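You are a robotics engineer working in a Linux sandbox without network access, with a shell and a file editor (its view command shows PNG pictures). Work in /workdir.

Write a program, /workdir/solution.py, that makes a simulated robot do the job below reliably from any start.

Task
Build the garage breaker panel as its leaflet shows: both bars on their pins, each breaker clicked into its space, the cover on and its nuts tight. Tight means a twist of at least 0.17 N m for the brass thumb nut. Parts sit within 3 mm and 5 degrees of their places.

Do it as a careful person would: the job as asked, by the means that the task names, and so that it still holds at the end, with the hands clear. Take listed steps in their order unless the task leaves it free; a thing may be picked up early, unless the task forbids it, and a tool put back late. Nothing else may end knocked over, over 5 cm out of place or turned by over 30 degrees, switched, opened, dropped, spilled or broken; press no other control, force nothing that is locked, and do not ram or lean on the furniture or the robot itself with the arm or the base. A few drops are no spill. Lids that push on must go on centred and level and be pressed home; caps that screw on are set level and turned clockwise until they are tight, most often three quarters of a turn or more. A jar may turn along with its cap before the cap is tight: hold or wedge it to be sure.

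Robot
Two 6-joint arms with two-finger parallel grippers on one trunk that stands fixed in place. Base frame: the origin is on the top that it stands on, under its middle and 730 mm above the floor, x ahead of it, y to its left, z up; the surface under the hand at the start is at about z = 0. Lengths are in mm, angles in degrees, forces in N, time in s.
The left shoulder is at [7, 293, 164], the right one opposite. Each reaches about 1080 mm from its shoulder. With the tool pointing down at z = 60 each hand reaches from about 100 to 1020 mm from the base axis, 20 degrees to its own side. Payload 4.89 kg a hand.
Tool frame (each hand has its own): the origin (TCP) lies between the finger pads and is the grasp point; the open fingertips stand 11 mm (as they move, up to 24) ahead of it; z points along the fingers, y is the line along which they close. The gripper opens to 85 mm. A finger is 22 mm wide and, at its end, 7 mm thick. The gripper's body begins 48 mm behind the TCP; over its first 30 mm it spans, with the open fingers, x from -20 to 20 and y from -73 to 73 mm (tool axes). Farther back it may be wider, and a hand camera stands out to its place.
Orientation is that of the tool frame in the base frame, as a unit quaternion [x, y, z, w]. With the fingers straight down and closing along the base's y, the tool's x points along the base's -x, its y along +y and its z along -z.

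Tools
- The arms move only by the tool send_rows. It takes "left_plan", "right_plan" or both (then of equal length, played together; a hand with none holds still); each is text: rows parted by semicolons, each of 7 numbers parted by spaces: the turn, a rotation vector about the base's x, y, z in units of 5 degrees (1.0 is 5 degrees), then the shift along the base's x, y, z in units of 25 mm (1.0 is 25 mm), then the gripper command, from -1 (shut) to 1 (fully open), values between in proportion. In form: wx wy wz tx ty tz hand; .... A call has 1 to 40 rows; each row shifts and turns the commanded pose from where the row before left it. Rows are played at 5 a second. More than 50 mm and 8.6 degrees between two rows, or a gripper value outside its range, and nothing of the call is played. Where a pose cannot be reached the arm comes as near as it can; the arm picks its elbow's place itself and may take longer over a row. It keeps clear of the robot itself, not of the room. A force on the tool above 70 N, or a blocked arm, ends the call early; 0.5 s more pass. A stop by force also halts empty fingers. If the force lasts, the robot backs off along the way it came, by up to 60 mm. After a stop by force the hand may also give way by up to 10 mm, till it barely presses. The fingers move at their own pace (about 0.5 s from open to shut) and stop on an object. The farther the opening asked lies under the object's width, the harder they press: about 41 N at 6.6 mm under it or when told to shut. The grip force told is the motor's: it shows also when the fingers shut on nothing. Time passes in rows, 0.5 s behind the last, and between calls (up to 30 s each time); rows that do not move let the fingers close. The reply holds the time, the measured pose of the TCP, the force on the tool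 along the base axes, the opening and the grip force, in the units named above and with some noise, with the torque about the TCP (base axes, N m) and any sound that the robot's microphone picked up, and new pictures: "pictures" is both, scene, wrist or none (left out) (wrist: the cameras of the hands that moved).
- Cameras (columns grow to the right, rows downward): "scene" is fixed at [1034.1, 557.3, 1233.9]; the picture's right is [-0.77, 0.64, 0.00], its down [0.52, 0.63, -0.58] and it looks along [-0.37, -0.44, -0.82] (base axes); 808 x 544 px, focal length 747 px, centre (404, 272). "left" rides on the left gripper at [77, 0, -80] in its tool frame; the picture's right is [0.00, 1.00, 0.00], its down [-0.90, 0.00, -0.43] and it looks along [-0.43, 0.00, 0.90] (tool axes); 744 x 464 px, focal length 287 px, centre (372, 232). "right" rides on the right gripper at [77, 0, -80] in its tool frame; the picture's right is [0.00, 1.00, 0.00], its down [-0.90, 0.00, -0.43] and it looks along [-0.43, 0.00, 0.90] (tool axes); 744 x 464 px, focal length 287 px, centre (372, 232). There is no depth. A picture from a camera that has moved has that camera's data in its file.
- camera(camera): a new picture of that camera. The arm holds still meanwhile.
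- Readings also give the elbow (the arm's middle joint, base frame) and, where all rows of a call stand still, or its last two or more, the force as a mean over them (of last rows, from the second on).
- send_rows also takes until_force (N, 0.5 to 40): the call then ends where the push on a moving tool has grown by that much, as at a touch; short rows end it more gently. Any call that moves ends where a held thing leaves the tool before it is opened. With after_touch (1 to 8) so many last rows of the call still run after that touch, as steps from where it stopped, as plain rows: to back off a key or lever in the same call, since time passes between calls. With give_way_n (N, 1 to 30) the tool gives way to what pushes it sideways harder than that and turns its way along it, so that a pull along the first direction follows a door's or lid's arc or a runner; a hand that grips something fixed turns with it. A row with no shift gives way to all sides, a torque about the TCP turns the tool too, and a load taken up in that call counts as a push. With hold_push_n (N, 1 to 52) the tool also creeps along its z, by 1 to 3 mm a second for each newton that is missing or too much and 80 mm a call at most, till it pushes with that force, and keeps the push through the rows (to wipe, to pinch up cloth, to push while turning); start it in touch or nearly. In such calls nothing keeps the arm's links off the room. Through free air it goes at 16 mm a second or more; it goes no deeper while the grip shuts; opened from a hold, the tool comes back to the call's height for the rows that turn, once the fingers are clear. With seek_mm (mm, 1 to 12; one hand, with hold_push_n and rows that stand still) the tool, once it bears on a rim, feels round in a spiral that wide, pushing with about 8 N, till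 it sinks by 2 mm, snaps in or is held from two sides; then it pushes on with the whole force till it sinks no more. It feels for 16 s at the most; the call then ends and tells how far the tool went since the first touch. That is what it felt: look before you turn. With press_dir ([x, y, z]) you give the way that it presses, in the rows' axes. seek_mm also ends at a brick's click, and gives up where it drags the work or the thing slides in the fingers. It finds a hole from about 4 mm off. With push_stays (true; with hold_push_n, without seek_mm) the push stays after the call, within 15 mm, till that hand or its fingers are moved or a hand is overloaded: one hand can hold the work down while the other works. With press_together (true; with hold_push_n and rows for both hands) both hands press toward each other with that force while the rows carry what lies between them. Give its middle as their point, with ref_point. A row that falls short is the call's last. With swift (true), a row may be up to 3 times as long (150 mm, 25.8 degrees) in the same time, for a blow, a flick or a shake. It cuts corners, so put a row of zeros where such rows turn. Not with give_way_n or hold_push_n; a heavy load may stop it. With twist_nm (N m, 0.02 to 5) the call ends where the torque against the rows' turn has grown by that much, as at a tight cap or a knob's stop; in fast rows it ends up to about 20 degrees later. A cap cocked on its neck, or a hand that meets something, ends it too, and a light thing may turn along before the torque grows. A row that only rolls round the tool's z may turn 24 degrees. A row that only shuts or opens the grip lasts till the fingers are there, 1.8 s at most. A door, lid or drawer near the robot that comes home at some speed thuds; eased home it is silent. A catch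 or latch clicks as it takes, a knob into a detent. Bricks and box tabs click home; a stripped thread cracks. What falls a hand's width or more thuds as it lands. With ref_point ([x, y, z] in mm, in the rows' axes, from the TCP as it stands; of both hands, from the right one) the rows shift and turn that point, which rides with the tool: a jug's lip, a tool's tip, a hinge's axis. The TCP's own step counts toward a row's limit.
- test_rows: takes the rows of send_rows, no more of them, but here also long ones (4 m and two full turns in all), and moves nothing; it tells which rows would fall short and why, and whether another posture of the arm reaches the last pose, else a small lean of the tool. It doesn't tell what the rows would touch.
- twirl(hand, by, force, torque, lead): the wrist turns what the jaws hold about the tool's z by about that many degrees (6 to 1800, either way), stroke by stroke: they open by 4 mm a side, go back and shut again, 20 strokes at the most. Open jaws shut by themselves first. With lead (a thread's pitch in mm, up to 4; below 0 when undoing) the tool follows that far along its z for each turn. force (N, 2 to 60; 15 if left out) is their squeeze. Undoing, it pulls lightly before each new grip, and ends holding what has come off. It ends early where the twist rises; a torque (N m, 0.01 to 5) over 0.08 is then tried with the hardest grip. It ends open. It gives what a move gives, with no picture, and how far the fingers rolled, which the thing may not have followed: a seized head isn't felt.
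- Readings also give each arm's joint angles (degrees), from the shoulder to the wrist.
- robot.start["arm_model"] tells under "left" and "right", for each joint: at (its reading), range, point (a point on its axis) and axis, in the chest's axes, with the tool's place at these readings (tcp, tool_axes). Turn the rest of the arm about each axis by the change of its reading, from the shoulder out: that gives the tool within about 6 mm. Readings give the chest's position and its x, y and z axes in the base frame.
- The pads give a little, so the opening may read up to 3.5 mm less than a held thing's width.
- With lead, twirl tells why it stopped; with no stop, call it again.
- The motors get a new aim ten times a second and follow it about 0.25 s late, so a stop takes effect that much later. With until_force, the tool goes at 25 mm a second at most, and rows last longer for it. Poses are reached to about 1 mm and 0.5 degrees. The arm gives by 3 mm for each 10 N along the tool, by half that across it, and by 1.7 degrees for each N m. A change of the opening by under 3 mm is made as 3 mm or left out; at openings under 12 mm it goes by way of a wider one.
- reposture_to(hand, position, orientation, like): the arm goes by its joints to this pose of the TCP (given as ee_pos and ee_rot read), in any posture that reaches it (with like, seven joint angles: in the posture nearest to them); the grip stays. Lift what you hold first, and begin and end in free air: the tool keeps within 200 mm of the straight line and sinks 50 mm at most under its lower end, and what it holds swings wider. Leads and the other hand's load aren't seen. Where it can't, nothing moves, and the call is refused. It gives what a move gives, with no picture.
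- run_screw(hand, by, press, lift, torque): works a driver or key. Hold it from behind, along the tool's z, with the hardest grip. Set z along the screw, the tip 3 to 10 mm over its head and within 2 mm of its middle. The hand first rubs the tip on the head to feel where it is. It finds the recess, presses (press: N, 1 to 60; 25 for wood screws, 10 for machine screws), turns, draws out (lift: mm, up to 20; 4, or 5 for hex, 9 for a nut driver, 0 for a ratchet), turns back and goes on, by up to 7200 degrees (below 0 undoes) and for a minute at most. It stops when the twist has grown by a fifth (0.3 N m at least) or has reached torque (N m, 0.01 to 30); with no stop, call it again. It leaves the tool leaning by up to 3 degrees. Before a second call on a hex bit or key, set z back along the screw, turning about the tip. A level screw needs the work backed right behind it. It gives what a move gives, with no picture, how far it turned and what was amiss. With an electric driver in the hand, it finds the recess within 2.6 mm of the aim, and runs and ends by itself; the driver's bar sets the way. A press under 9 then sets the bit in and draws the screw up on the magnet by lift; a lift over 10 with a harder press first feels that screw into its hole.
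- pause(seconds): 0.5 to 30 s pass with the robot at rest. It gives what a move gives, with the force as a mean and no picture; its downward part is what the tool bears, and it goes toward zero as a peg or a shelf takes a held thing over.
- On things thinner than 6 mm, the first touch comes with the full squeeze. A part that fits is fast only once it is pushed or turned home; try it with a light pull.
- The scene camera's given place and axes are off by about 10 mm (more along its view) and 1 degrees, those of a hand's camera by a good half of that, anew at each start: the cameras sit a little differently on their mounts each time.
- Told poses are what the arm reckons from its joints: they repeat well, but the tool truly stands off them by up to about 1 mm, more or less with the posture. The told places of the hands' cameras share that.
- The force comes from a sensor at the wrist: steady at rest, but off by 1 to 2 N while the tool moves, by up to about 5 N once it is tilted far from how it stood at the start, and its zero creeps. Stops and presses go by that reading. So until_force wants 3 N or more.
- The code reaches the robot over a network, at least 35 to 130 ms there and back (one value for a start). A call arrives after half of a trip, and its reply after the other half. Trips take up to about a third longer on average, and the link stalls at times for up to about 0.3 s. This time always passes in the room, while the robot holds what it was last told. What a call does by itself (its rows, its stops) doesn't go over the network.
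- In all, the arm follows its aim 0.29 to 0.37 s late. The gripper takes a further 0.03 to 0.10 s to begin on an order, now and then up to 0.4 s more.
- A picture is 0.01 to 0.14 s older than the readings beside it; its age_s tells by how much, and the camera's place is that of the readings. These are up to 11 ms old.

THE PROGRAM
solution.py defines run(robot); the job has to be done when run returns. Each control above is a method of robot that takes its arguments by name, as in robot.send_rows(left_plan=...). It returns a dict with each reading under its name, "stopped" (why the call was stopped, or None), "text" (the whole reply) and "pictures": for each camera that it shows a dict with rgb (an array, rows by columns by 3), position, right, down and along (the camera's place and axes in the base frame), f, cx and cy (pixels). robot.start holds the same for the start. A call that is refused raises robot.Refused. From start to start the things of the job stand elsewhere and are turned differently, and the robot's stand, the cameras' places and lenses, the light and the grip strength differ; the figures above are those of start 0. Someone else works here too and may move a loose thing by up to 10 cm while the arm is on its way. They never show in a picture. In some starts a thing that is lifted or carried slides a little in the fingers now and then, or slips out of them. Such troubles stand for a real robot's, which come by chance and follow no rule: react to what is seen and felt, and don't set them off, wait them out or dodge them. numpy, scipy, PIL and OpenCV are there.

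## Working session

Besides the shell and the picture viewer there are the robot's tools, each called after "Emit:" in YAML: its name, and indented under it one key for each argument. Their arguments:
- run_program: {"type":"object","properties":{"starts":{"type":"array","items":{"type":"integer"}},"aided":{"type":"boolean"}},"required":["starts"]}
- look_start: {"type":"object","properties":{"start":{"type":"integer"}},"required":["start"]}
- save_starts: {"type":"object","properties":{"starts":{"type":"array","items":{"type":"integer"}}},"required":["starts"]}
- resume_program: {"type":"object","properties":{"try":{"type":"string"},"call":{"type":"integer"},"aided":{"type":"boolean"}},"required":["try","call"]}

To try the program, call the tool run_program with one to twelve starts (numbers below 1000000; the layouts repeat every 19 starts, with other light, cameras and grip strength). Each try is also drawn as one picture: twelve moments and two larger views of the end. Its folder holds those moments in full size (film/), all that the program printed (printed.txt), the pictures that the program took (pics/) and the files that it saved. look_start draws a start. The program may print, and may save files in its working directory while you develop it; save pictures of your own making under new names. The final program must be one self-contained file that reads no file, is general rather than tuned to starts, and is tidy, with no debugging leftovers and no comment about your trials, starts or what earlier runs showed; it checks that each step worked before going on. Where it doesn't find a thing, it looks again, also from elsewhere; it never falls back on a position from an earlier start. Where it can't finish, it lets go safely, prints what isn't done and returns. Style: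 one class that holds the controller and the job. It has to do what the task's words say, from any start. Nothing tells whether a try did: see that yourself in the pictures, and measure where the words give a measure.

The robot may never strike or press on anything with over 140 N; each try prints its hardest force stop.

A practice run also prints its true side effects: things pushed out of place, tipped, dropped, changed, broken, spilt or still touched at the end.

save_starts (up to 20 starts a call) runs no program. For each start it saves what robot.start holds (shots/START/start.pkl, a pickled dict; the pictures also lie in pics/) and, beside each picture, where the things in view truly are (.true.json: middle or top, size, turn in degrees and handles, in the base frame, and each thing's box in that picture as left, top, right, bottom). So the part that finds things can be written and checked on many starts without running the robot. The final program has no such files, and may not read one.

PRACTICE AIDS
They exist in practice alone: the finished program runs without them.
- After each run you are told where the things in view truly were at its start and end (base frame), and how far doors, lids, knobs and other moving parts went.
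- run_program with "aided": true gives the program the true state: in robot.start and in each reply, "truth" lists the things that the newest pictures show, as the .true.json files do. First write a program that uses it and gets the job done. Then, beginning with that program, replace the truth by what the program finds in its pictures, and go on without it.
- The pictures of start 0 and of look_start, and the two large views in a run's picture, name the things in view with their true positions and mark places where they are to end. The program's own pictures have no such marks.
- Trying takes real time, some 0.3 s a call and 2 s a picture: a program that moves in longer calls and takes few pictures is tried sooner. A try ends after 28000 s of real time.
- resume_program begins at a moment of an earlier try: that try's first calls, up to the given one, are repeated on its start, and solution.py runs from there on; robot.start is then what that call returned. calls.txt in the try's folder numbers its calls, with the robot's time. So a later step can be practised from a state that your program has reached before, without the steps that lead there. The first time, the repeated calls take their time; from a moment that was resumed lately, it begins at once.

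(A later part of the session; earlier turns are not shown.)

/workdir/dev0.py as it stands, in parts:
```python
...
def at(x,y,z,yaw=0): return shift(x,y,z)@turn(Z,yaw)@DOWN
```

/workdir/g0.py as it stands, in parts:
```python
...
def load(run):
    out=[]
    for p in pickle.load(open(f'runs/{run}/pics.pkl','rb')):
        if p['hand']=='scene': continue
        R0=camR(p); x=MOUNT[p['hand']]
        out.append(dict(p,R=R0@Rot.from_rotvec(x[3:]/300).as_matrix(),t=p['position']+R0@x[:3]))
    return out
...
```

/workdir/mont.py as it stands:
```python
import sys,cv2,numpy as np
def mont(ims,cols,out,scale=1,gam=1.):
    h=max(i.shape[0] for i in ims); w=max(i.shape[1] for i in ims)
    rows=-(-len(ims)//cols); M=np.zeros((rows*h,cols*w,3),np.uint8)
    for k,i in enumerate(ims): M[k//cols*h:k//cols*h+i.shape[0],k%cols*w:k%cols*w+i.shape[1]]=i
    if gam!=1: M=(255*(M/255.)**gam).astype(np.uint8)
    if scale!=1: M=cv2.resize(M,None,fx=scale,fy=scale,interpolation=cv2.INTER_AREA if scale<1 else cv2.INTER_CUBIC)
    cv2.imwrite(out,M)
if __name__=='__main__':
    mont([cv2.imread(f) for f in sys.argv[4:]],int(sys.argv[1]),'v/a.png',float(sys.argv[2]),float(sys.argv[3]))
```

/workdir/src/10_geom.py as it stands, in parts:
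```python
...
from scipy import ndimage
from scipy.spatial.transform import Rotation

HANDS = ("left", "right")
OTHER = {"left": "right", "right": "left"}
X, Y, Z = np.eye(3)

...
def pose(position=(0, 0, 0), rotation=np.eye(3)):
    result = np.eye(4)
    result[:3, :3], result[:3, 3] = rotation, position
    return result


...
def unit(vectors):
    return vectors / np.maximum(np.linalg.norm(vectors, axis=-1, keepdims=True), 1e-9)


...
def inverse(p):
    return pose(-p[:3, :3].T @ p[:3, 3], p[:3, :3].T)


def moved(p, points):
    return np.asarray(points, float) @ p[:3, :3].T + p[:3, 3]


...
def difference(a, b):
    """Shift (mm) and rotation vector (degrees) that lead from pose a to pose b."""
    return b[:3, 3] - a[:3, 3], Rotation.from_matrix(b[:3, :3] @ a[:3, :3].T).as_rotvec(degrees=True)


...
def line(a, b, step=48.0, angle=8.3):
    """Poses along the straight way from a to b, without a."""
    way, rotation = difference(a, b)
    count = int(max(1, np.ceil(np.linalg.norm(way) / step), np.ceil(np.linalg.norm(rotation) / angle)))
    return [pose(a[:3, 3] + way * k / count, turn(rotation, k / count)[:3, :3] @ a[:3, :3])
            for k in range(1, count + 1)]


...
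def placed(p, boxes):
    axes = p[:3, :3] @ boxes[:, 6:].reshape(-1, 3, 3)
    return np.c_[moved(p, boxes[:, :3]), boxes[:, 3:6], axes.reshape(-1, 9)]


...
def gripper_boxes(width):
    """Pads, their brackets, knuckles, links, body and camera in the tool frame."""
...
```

```bash
cd /workdir && cat > data.py <<'E'
import pickle,glob
def run(s): return f'runs/{"009" if s<10 else "010"}_start{s}'
def pics(s): return pickle.load(open(run(s)+'/pics.pkl','rb'))
def truth(s):
    T={}
    for p in pics(s):
        for t in p['truth']: T.setdefault((t['name'],tuple(round(c/4) for c in t['centre'])),t)
    return list(T.values())
E
python - <<'E'
import data,cv2,numpy as np
from mont import mont
ims=[]
for s in (0,1,3,6,7,9,11,12,14,18,16):
    for p in data.pics(s):
        if 'nut' in p['tag']:
            for t in p['truth']:
                if 'nut' in t['name']:
                    b=t['box']; cx,cy=(b[0]+b[2])//2,(b[1]+b[3])//2
                    if abs(cx-372)<60 and 100<cy<260:
                        im=cv2.resize(p['rgb'][cy-40:cy+40,cx-40:cx+40,::-1],None,fx=3,fy=3,interpolation=cv2.INTER_CUBIC); cv2.putText(im,f"{s} {t['tilt']}",(4,14),0,.5,(255,255,255)); ims.append(im)
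mont(ims,7,'v/b.png')
mont([p['rgb'][:,:,::-1] for p in data.pics(7)[:14] if p['hand']=='right'][1:]+[p['rgb'][:,:,::-1] for p in data.pics(6)[:14] if p['hand']=='left'][1:],3,'v/a.png',.85)
E
```

```text
Traceback (most recent call last):
  File "<stdin>", line 9, in <module>
KeyError: 'box'
```

View /workdir/v/a.png

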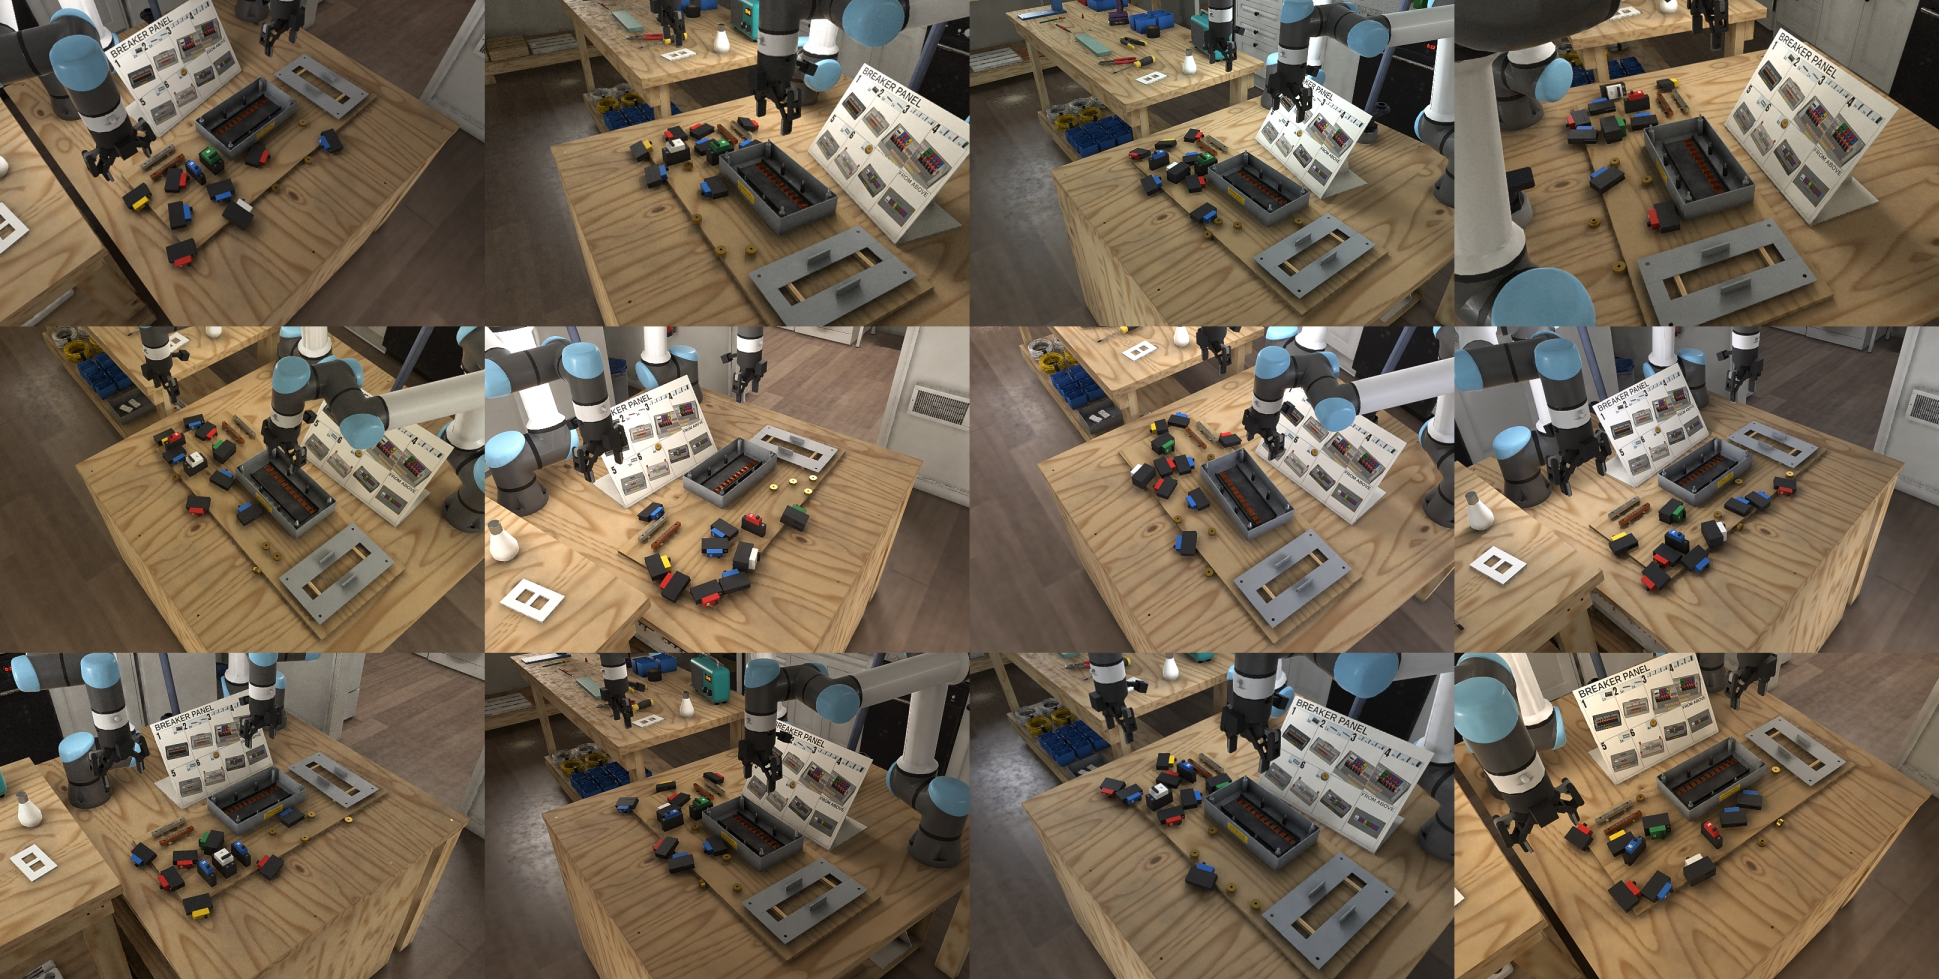

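View /workdir/v/b.png

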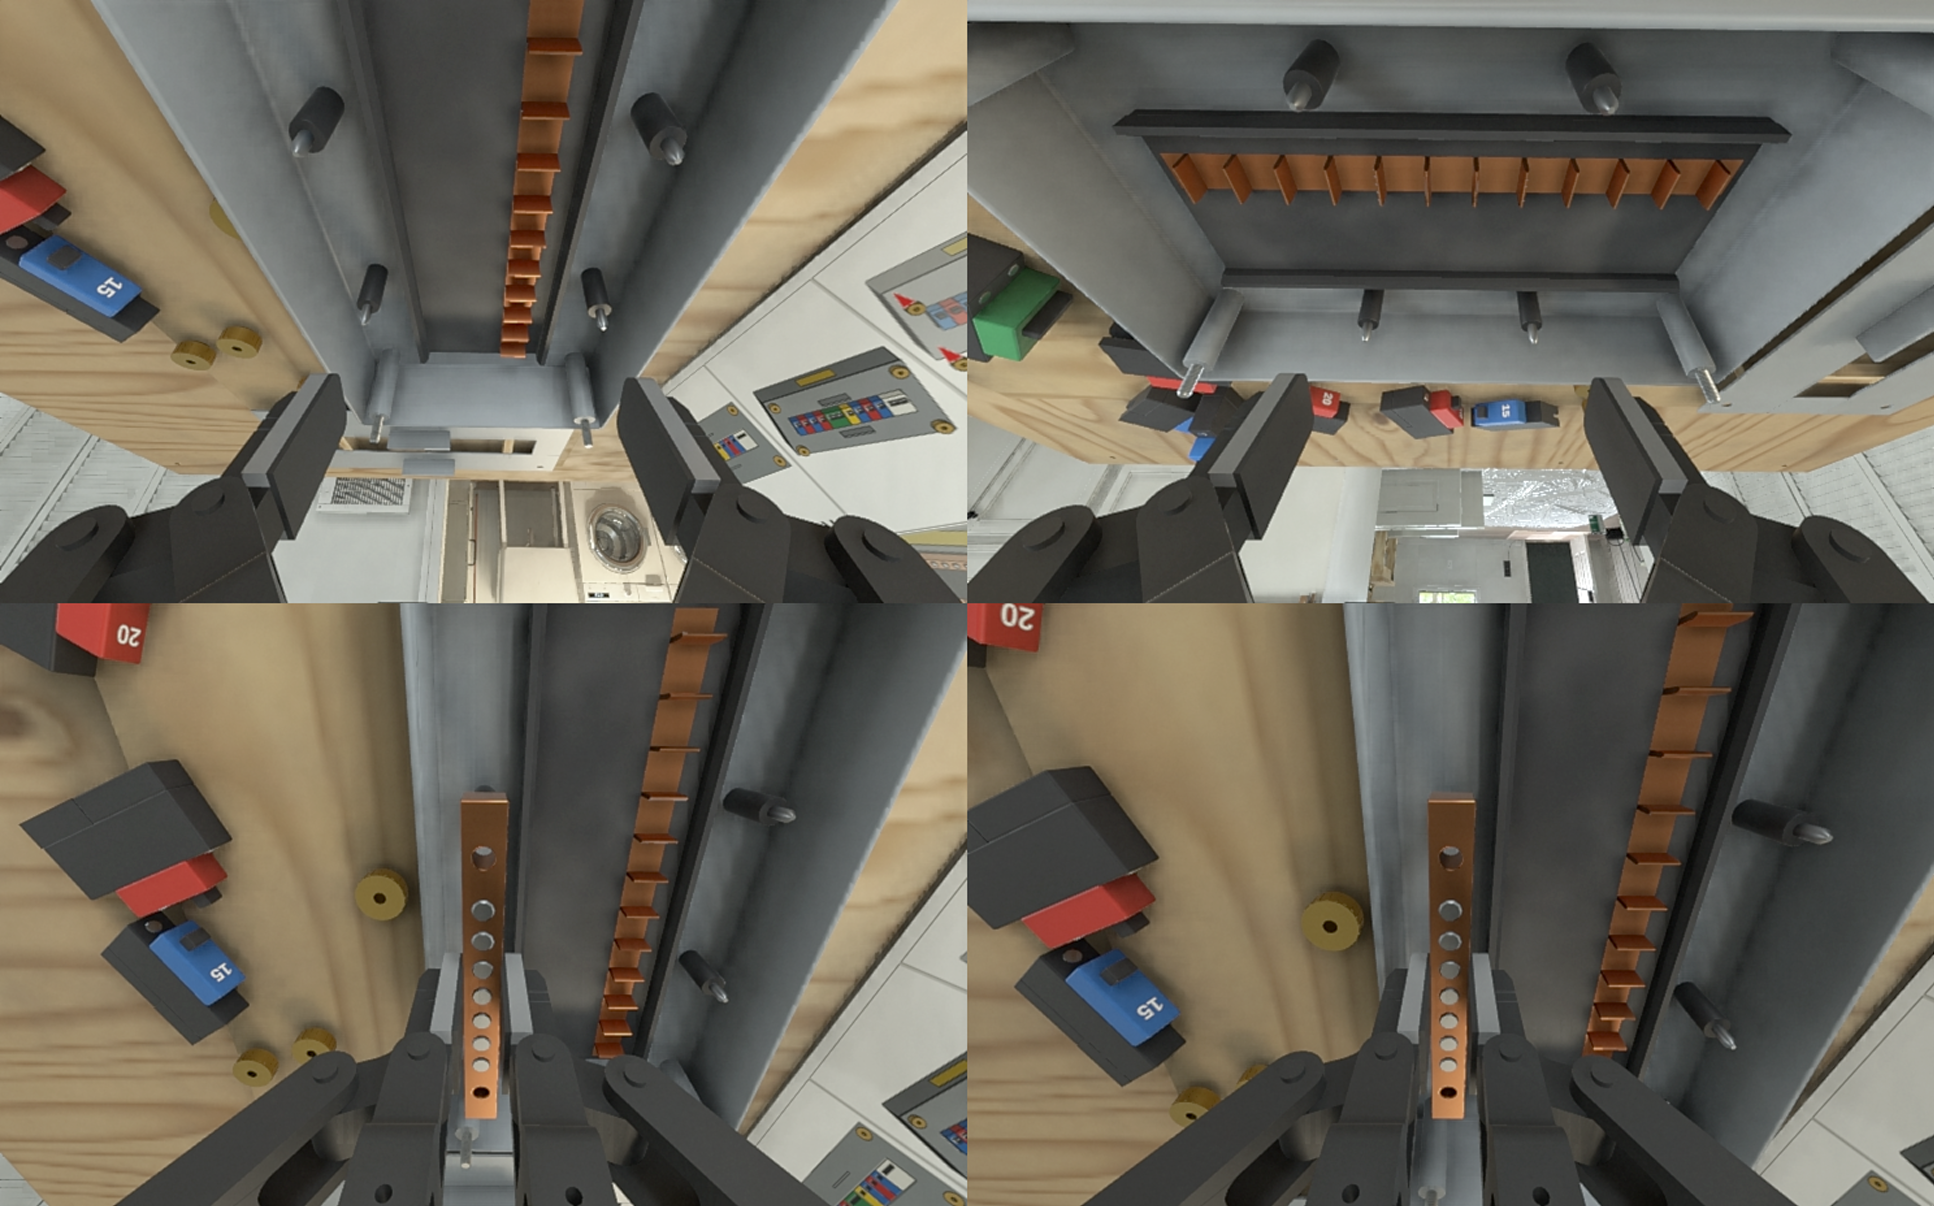

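```bash
cd /workdir && python - <<'E'
import data,cv2,numpy as np
from mont import mont
ims=[]
for s in (0,1,3,6,7,9,11,12,14,18,16):
    for p in data.pics(s):
        if 'nut' in p['tag']:
            for t in p['truth']:
                if 'nut' in t['name']:
                    c=np.array([p['right'],p['down'],p['along']])@(np.array(t['centre'])-p['position']); cx,cy=(c[:2]/c[2]*287+[372,232]).astype(int)
                    if abs(cx-372)<30 and 140<cy<210:
                        im=cv2.resize(p['rgb'][cy-40:cy+40,cx-40:cx+40,::-1],None,fx=3,fy=3,interpolation=cv2.INTER_CUBIC); cv2.putText(im,f"{s} {t['tilt']}",(4,14),0,.5,(255,255,255)); ims.append(im)
mont(ims,7,'v/b.png')
mont([p['rgb'][:,:,::-1] for p in data.pics(7)[:14] if p['hand']=='right'][1:],3,'v/a.png',.85)
E
```

```text
(no output)
```

View /workdir/v/a.png

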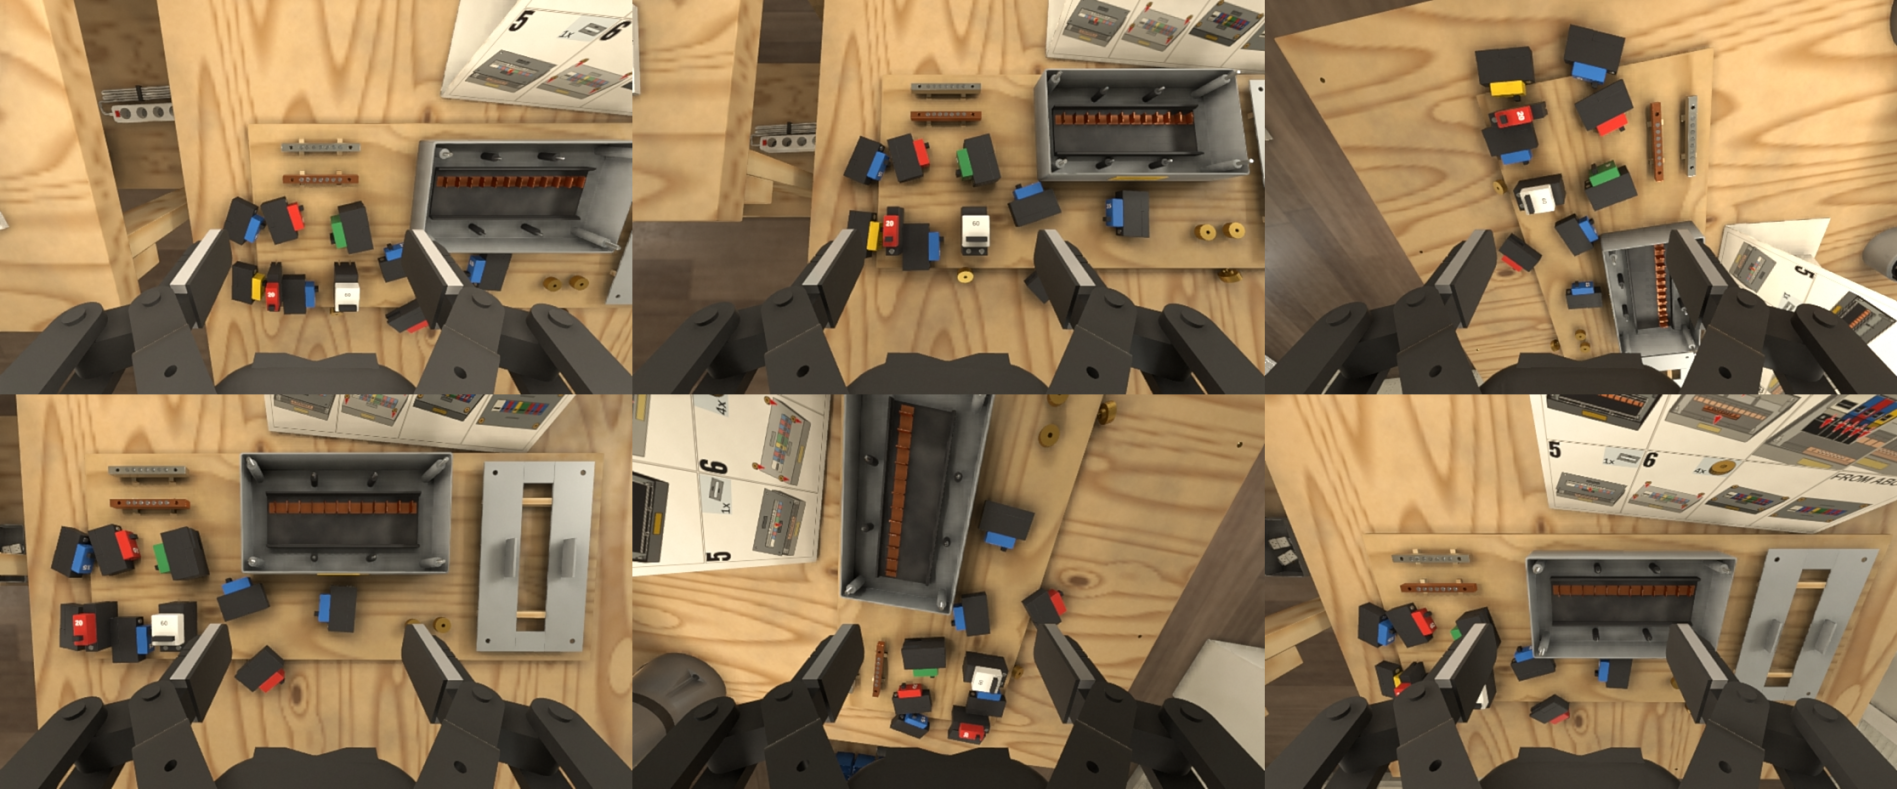

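View /workdir/v/b.png

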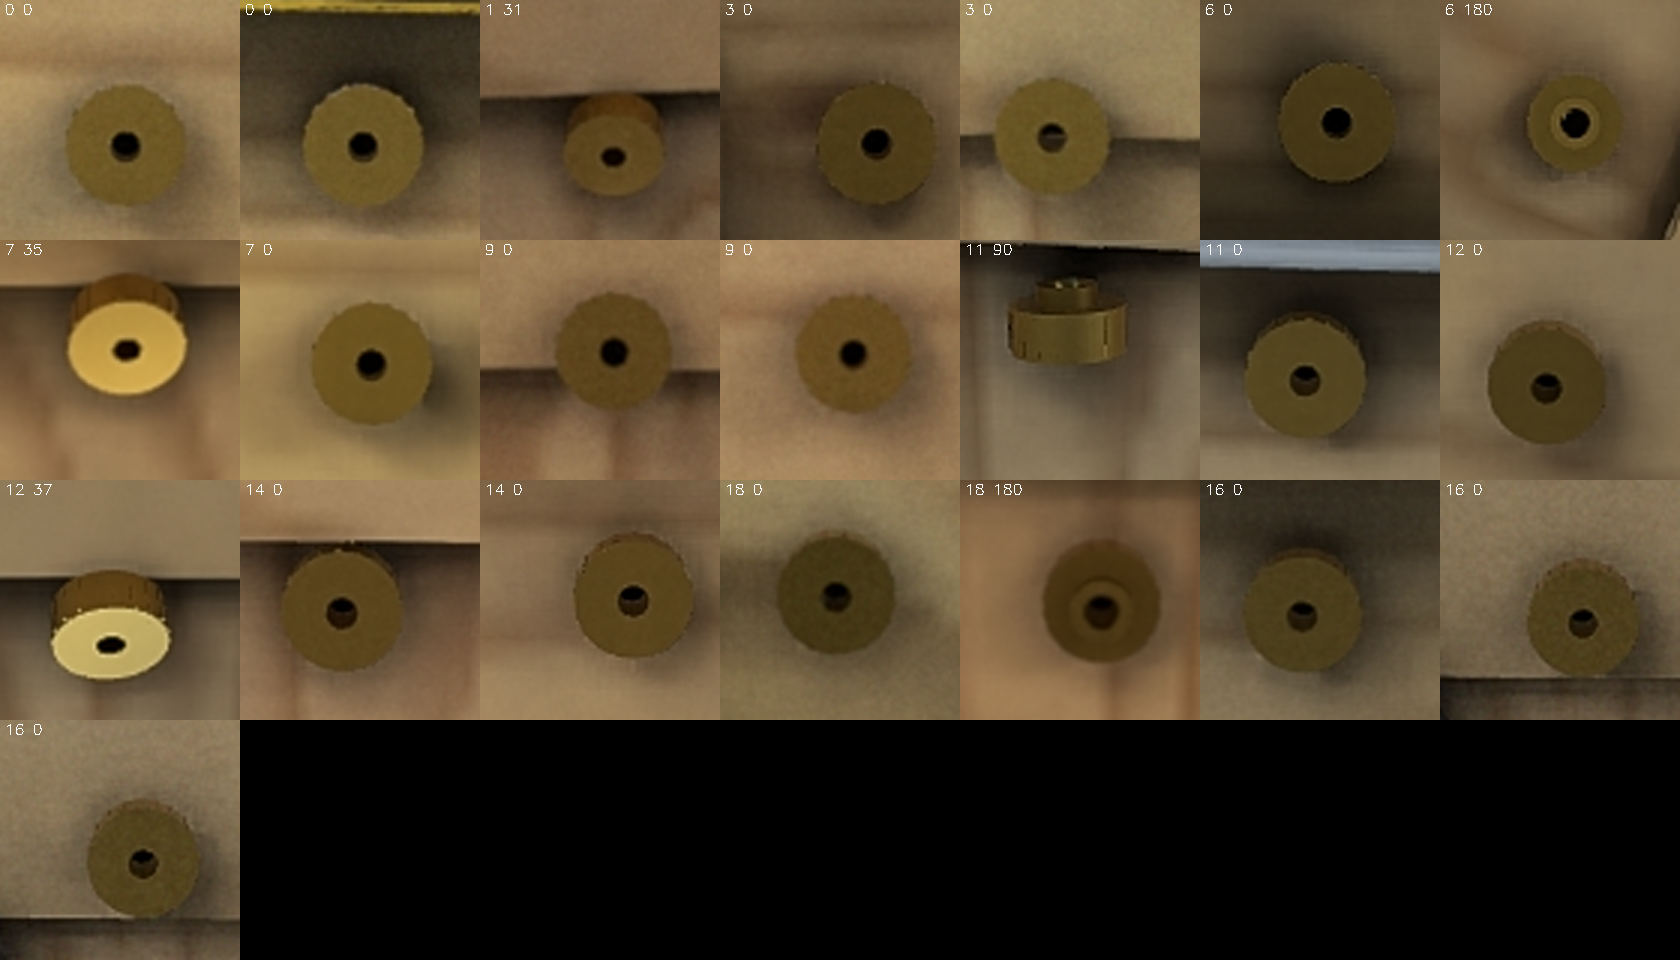

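```bash
cd /workdir && for s in 0 1 2 3 4 5 6 7 8 9; do stat -c '%y' runs/009_start$s/solution.py runs/009_start$s/pics.pkl | cut -c12-19 | tr '\n' ' '; echo; done
cat > src/20_view.py <<'E'


# ---------------------------------------------------------------- pictures

CORNERS = np.array(list(itertools.product((-1, 1), repeat=3)))


def corners(boxes):
    axes = boxes[:, 6:].reshape(-1, 3, 3)
    return boxes[:, None, :3] + (CORNERS * boxes[:, None, 3:6]) @ axes.transpose(0, 2, 1)


def take_view(picture, hand, robot_boxes):
    """A hand camera's picture with its told pose and the robot's parts that may block it."""
    axes = Rotation.from_matrix(np.array([picture[k] for k in ("right", "down", "along")]).T).as_matrix()
    told = pose(picture["position"], axes)
    view = SimpleNamespace(hand=hand, rgb=np.array(picture["rgb"], np.uint8), told=told, camera=told,
                           f=picture["f"], centre=np.array([picture["cx"], picture["cy"]]) - 0.5, maps=None)
    view.robot = robot_boxes[(moved(inverse(told), corners(robot_boxes))[..., 2] > 5).all(1)]
    view.free = np.ones(view.rgb.shape[:2], np.uint8)
    for outline in project(view, corners(view.robot)):
        cv2.fillConvexPoly(view.free, cv2.convexHull(outline.astype(np.int32)), 0)
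    return view


def project(view, points):
    local = (points - view.camera[:3, 3]) @ view.camera[:3, :3]
    return local[..., :2] * view.f / np.maximum(local[..., 2:], 1.0) + view.centre


def camera_rays(view, pixels):
    return unit(np.c_[(pixels - view.centre) / view.f, np.ones(len(pixels))])


def within(view, pixels, border=3):
    return ((pixels > border) & (pixels < np.array(view.free.shape[::-1]) - 1 - border)).all(-1)


def sample(image, pixels):
    """The image at a table of pixels, interpolated."""
    return cv2.remap(image, pixels.astype(np.float32), None, cv2.INTER_LINEAR)


def small_move(values):
    return pose(values[:3], Rotation.from_rotvec(values[3:], degrees=True).as_matrix())


def calibrate(views):
    """How each camera sits on its mount: the rays to like features have to meet, most on the bench."""
    sift = cv2.SIFT_create(1200, contrastThreshold=0.012, enable_precise_upscale=True)
    found = [sift.detectAndCompute(cv2.cvtColor(v.rgb, cv2.COLOR_RGB2GRAY), v.free) for v in views]
    rays = [camera_rays(v, cv2.KeyPoint_convert(keys)) for v, (keys, _) in zip(views, found)]
    pairs = []
    for i, j in itertools.combinations(range(len(views)), 2):
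        if np.linalg.norm(views[i].told[:3, 3] - views[j].told[:3, 3]) > 60:
            matches = cv2.BFMatcher().knnMatch(found[i][1], found[j][1], k=2)
            pairs += [(i, j, *rays[i][a.queryIdx], *rays[j][a.trainIdx])
                      for a, b in matches if a.distance < 0.7 * b.distance]
    pairs = np.array(pairs)

    def meeting(values):
        mounts = dict(zip(HANDS, map(small_move, values.reshape(2, 6))))
        cameras = np.array([v.told @ mounts[v.hand] for v in views])
        first, second = cameras[pairs[:, 0].astype(int)], cameras[pairs[:, 1].astype(int)]
        a = np.einsum("nij,nj->ni", first[:, :3, :3], pairs[:, 2:5])
        b = np.einsum("nij,nj->ni", second[:, :3, :3], pairs[:, 5:8])
        between, normal = second[:, :3, 3] - first[:, :3, 3], np.cross(a, b)
        sine = np.linalg.norm(normal, axis=1) + 1e-6
        depth = (np.cross(between, b) * normal).sum(1) / sine ** 2
        return (between * normal).sum(1) / sine, first[:, 2, 3] + depth * a[:, 2], sine

    def errors(values, levels):
        miss, height, sine = meeting(values)
        off = np.where(height < BOARD / 2, height, height - BOARD) * sine
        return np.r_[miss, off * levels, values * np.tile([0.15, 0.15, 0.15, 1.2, 1.2, 1.2], 2)]

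    values = np.zeros(12)
    miss, height, _ = meeting(values)
    pairs = pairs[(abs(miss) < 25) & (height > -40) & (height < 120)]
    for scale, levels in ((4, 0), (1.5, 0), (0.7, 0), (1, 0.5), (0.6, 0.7)):
        values = least_squares(errors, values, args=(levels,), loss="cauchy", f_scale=scale, max_nfev=15).x
    return dict(zip(HANDS, map(small_move, values.reshape(2, 6))))
E
sed -i 's/^from scipy.spatial.transform import Rotation/from scipy.optimize import least_squares\nfrom scipy.spatial.transform import Rotation/; s/^X, Y, Z = np.eye(3)/X, Y, Z = np.eye(3)\nBOARD = 12.0/' src/10_geom.py
cat > dv.py <<'E'
import glob,pickle,time,os,data
for f in sorted(glob.glob('/workdir/src/[1-4]*.py')): exec(compile(open(f).read(),f,'exec'))
from mont import mont
np.set_printoptions(linewidth=200,suppress=True,precision=2)
ARM={'left':(np.array([60,420,164.]),-1),'right':(np.array([60,-420,164.]),1)}
def mkview(p):
    B=np.concatenate([placed(p['tools'][h],gripper_boxes(p['widths'][h])) for h in HANDS])
    v=take_view(p,p['hand'],B); v.tag=p['tag']; v.tools=p['tools']; v.widths=p['widths']; v.truth=p['truth']; return v
def views(s,survey=True):
    V=[mkview(p) for p in data.pics(s)]; f=f'/workdir/v/cal{s}.pkl'
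    if not os.path.exists(f): pickle.dump(calibrate([v for v in V if v.tag=='survey']),open(f,'wb'))
    M=pickle.load(open(f,'rb'))
    for v in V: v.camera=v.told@M[v.hand]
    return [v for v in V if v.tag=='survey' or not survey]
def runviews(run,s=0):
    M=pickle.load(open(f'/workdir/v/cal{s}.pkl','rb')); V=[mkview(p) for p in pickle.load(open(f'/workdir/runs/{run}/pics.pkl','rb')) if p['hand']!='scene']
    for v in V: v.camera=v.told@M[v.hand]
    return V
E
cat > /tmp/t.py <<'E'
from dv import *
for s in range(19):
    t=time.time(); V=views(s); M=pickle.load(open(f'v/cal{s}.pkl','rb'))
    print(s,round(time.time()-t,1),*[np.r_[difference(np.eye(4),M[h])] for h in HANDS])
E
PYTHONPATH=. python /tmp/t.py
```

```text
18:23:54 18:24:50 
18:23:55 18:24:46 
18:23:55 18:24:51 
18:24:36 18:25:29 
18:24:37 18:25:30 
18:24:10 18:25:01 
18:23:54 18:24:47 
18:24:21 18:25:14 
18:24:11 18:25:04 
18:24:21 18:25:16 Traceback (most recent call last):
  File "/tmp/t.py", line 1, in <module>
    from dv import *
  File "/workdir/dv.py", line 2, in <module>
    for f in sorted(glob.glob('/workdir/src/[1-4]*.py')): exec(compile(open(f).read(),f,'exec'))
                                                          ~~~~^^^^^^^^^^^^^^^^^^^^^^^^^^^^^^^^^^
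  File "/workdir/src/10_geom.py", line 5, in <module>
    import cv2
ModuleNotFoundError: No module named 'cv2'
```

```bash
cd /workdir; python - < /tmp/t.py
```

```text
0 2.0 [-0.5  -3.97 -0.99  0.31  0.08 -0.73] [ 0.15  0.3   0.33 -0.07 -0.04 -0.78]
1 1.8 [-3.04 -4.29 -0.44 -0.28 -0.12  0.11] [ -5.44  -1.27 -10.23   0.35   0.28   0.48]
2 2.1 [ 6.78  5.3   1.11  0.24 -0.25 -0.26] [-1.07  6.48 -2.48  0.15 -0.06  0.14]
3 2.1 [ 5.51 -2.45  2.74  0.14  0.48 -0.55] [-7.26 -2.76 -2.49  0.37 -0.15  0.61]
4 2.1 [-0.81 -2.5   6.62  0.18  0.3  -0.62] [-4.29  1.28 -0.74 -0.1  -0.46 -0.49]
5 2.1 [ 4.43 -2.09  0.82  0.04  0.14  0.49] [ 1.21 -1.17 12.18  0.25  0.29  0.44]
6 1.9 [ 3.85 -7.72 -1.97  0.08 -0.22 -0.15] [-3.13  0.88 -5.65  0.07 -0.03 -0.08]
7 2.1 [-3.05 -0.8   1.67 -0.07  0.33 -0.27] [ 0.99  8.   -5.   -0.02 -0.39 -0.05]
8 2.2 [ 5.46 -1.32 -6.93  0.28 -0.35  0.23] [-0.18  4.77 -8.55 -0.11  0.06  0.23]
9 2.2 [-2.86  3.23 -5.39 -0.14  0.19 -0.33] [-3.1  -3.24 13.72  0.73 -0.34 -0.25]
10 2.2 [-9.32 -0.48 -7.95 -0.07  0.29 -0.35] [  5.68   2.42 -14.59   0.13  -0.1   -0.5 ]
11 2.1 [ 1.69 -0.44  0.65  0.45  0.39  0.36] [-1.06  8.08  2.31 -0.29  0.78  0.26]
12 2.1 [ 4.37 -1.8  -2.23  0.32 -0.28 -0.01] [ 0.37 -1.18 -4.29  0.62  0.14  0.09]
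13 2.0 [-2.58  0.73  9.56 -0.3  -0.74  0.18] [  3.3   -0.3  -12.04  -0.41  -0.     0.15]
14 2.1 [-5.53  1.81 -0.9   0.05 -0.21  0.08] [ 4.93  0.83  1.18  0.67 -0.2  -0.  ]
15 2.0 [ 2.48 -0.14  4.36 -0.2  -0.29  0.02] [-0.28 -5.23 -1.87 -0.06  0.37 -0.1 ]
16 2.2 [ -2.82   0.53 -19.67  -0.05  -0.44   0.36] [ 4.26 -1.48 -2.69  0.06  0.09 -0.18]
17 2.2 [ 2.85 -8.3  -5.69  0.36 -0.15 -0.55] [-0.81  0.29 10.4   0.25 -0.13 -0.39]
18 2.2 [-0.79 -0.83  3.51  0.02 -0.83 -0.43] [ 0.14  5.71 -2.77  0.71  0.33 -0.17]
```

```bash
cd /workdir && cat > /tmp/t.py <<'E'
from dv import *
H=np.zeros((3,400,400)); C=np.zeros((3,400,400,3))
for s in range(19):
    W=[]
    for v in views(s):
        L=np.log(cv2.GaussianBlur(v.rgb,(0,0),.7).astype(np.float32)+6)
        a,b=L[...,0]-L[...,1],L[...,2]-L[...,1]
        m=(v.free>0)&(a>.03)&(a<.45)&(b<-.15)&(b>-.7)&(L[...,1]>4)
        w=np.median(L[m],0); W.append([w[0]-w[1],w[2]-w[1],w[1],m.mean()])
        yy,xx=np.mgrid[:464,:744]; d=camera_rays(v,np.c_[xx.ravel(),yy.ravel()])@v.camera[:3,:3].T; P=v.camera[:3,3]+d*((20-v.camera[2,3])/d[:,2])[:,None]
        ok=((P[:,0]>(150 if s==6 else 380))&(P[:,0]<(560 if s==6 else 850))&(abs(P[:,1])<480)).reshape(464,744)&(cv2.erode(v.free,np.ones((25,25)))>0)
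        g=cv2.morphologyEx(L,cv2.MORPH_GRADIENT,np.ones((3,3))).max(2)<.25; ok&=g
        N=(L-w)[ok]; i=np.clip(((N[:,0]-N[:,1])*130+160).astype(int),0,399); j=np.clip(((N[:,2]-N[:,1])*130+230).astype(int),0,399)
        k=np.digitize(N.max(1),[-.9,-.3])
        np.add.at(H,(k,j,i),1); np.add.at(C,(k,j,i),v.rgb[ok])
    W=np.array(W); print(s,W[0::1][[0,2,3,4]].mean(0),W[[1,8,9,10]].mean(0),W[2:8].std(0))
ims=[]
for k in range(3):
    c=C[k]/np.maximum(H[k],1)[...,None]; c=c/np.maximum(c.max(2,keepdims=True),1)*255
    im=(c*np.clip(np.log10(H[k]+1)/3,0,1)[...,None])[...,::-1].astype(np.uint8).copy(); im=cv2.resize(im,None,fx=1.5,fy=1.5)
    for t in np.arange(-1.5,2,.5):
        x=int((t*130+160)*1.5); y=int((t*130+230)*1.5); cv2.line(im,(x,0),(x,600),(60,60,60)); cv2.line(im,(0,y),(600,y),(60,60,60)); cv2.putText(im,str(t),(x,12),0,.4,(255,255,255)); cv2.putText(im,str(t),(0,y),0,.4,(255,255,255))
    ims.append(im)
mont(ims,3,'v/a.png')
E
python - < /tmp/t.py
```

```text
0 [ 0.2  -0.35  4.91  0.51] [ 0.14 -0.32  4.94  0.58] [0.02 0.02 0.08 0.05]
1 [ 0.25 -0.3   4.61  0.43] [ 0.21 -0.3   4.85  0.52] [0.01 0.01 0.09 0.06]
2 [ 0.19 -0.3   4.74  0.4 ] [ 0.22 -0.35  4.94  0.59] [0.01 0.   0.07 0.07]
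3 [ 0.16 -0.32  4.7   0.39] [ 0.2  -0.33  4.87  0.58] [0.01 0.01 0.12 0.06]
4 [ 0.17 -0.31  4.83  0.42] [ 0.11 -0.27  4.91  0.52] [0.01 0.01 0.04 0.07]
5 [ 0.2  -0.32  4.65  0.47] [ 0.16 -0.34  4.95  0.55] [0.01 0.01 0.13 0.08]
6 [ 0.16 -0.33  4.74  0.57] [ 0.18 -0.31  4.56  0.43] [0.   0.01 0.11 0.1 ]
7 [ 0.16 -0.37  5.02  0.57] [ 0.22 -0.4   5.01  0.66] [0.02 0.02 0.06 0.03]
8 [ 0.2  -0.32  4.68  0.45] [ 0.17 -0.31  4.93  0.56] [0.01 0.01 0.09 0.05]
9 [ 0.23 -0.31  4.8   0.46] [ 0.19 -0.33  5.02  0.57] [0.01 0.02 0.07 0.08]
10 [ 0.19 -0.29  4.77  0.4 ] [ 0.16 -0.3   4.96  0.55] [0.01 0.01 0.07 0.09]
11 [ 0.14 -0.26  4.79  0.38] [ 0.12 -0.26  4.87  0.51] [0.01 0.01 0.07 0.07]
12 [ 0.17 -0.27  4.71  0.49] [ 0.18 -0.3   4.8   0.55] [0.01 0.01 0.1  0.05]
13 [ 0.23 -0.32  4.68  0.45] [ 0.21 -0.34  4.81  0.58] [0.01 0.01 0.07 0.06]
14 [ 0.21 -0.31  4.85  0.48] [ 0.21 -0.31  4.93  0.56] [0.01 0.01 0.05 0.04]
15 [ 0.18 -0.29  4.67  0.38] [ 0.38 -0.44  4.71  0.65] [0.01 0.01 0.04 0.07]
16 [ 0.16 -0.27  4.71  0.37] [ 0.14 -0.27  4.9   0.51] [0.   0.01 0.08 0.06]
17 [ 0.18 -0.28  4.92  0.4 ] [ 0.17 -0.27  4.98  0.52] [0.01 0.01 0.08 0.07]
18 [ 0.23 -0.34  4.74  0.51] [ 0.15 -0.35  4.82  0.6 ] [0.01 0.02 0.08 0.04]
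```

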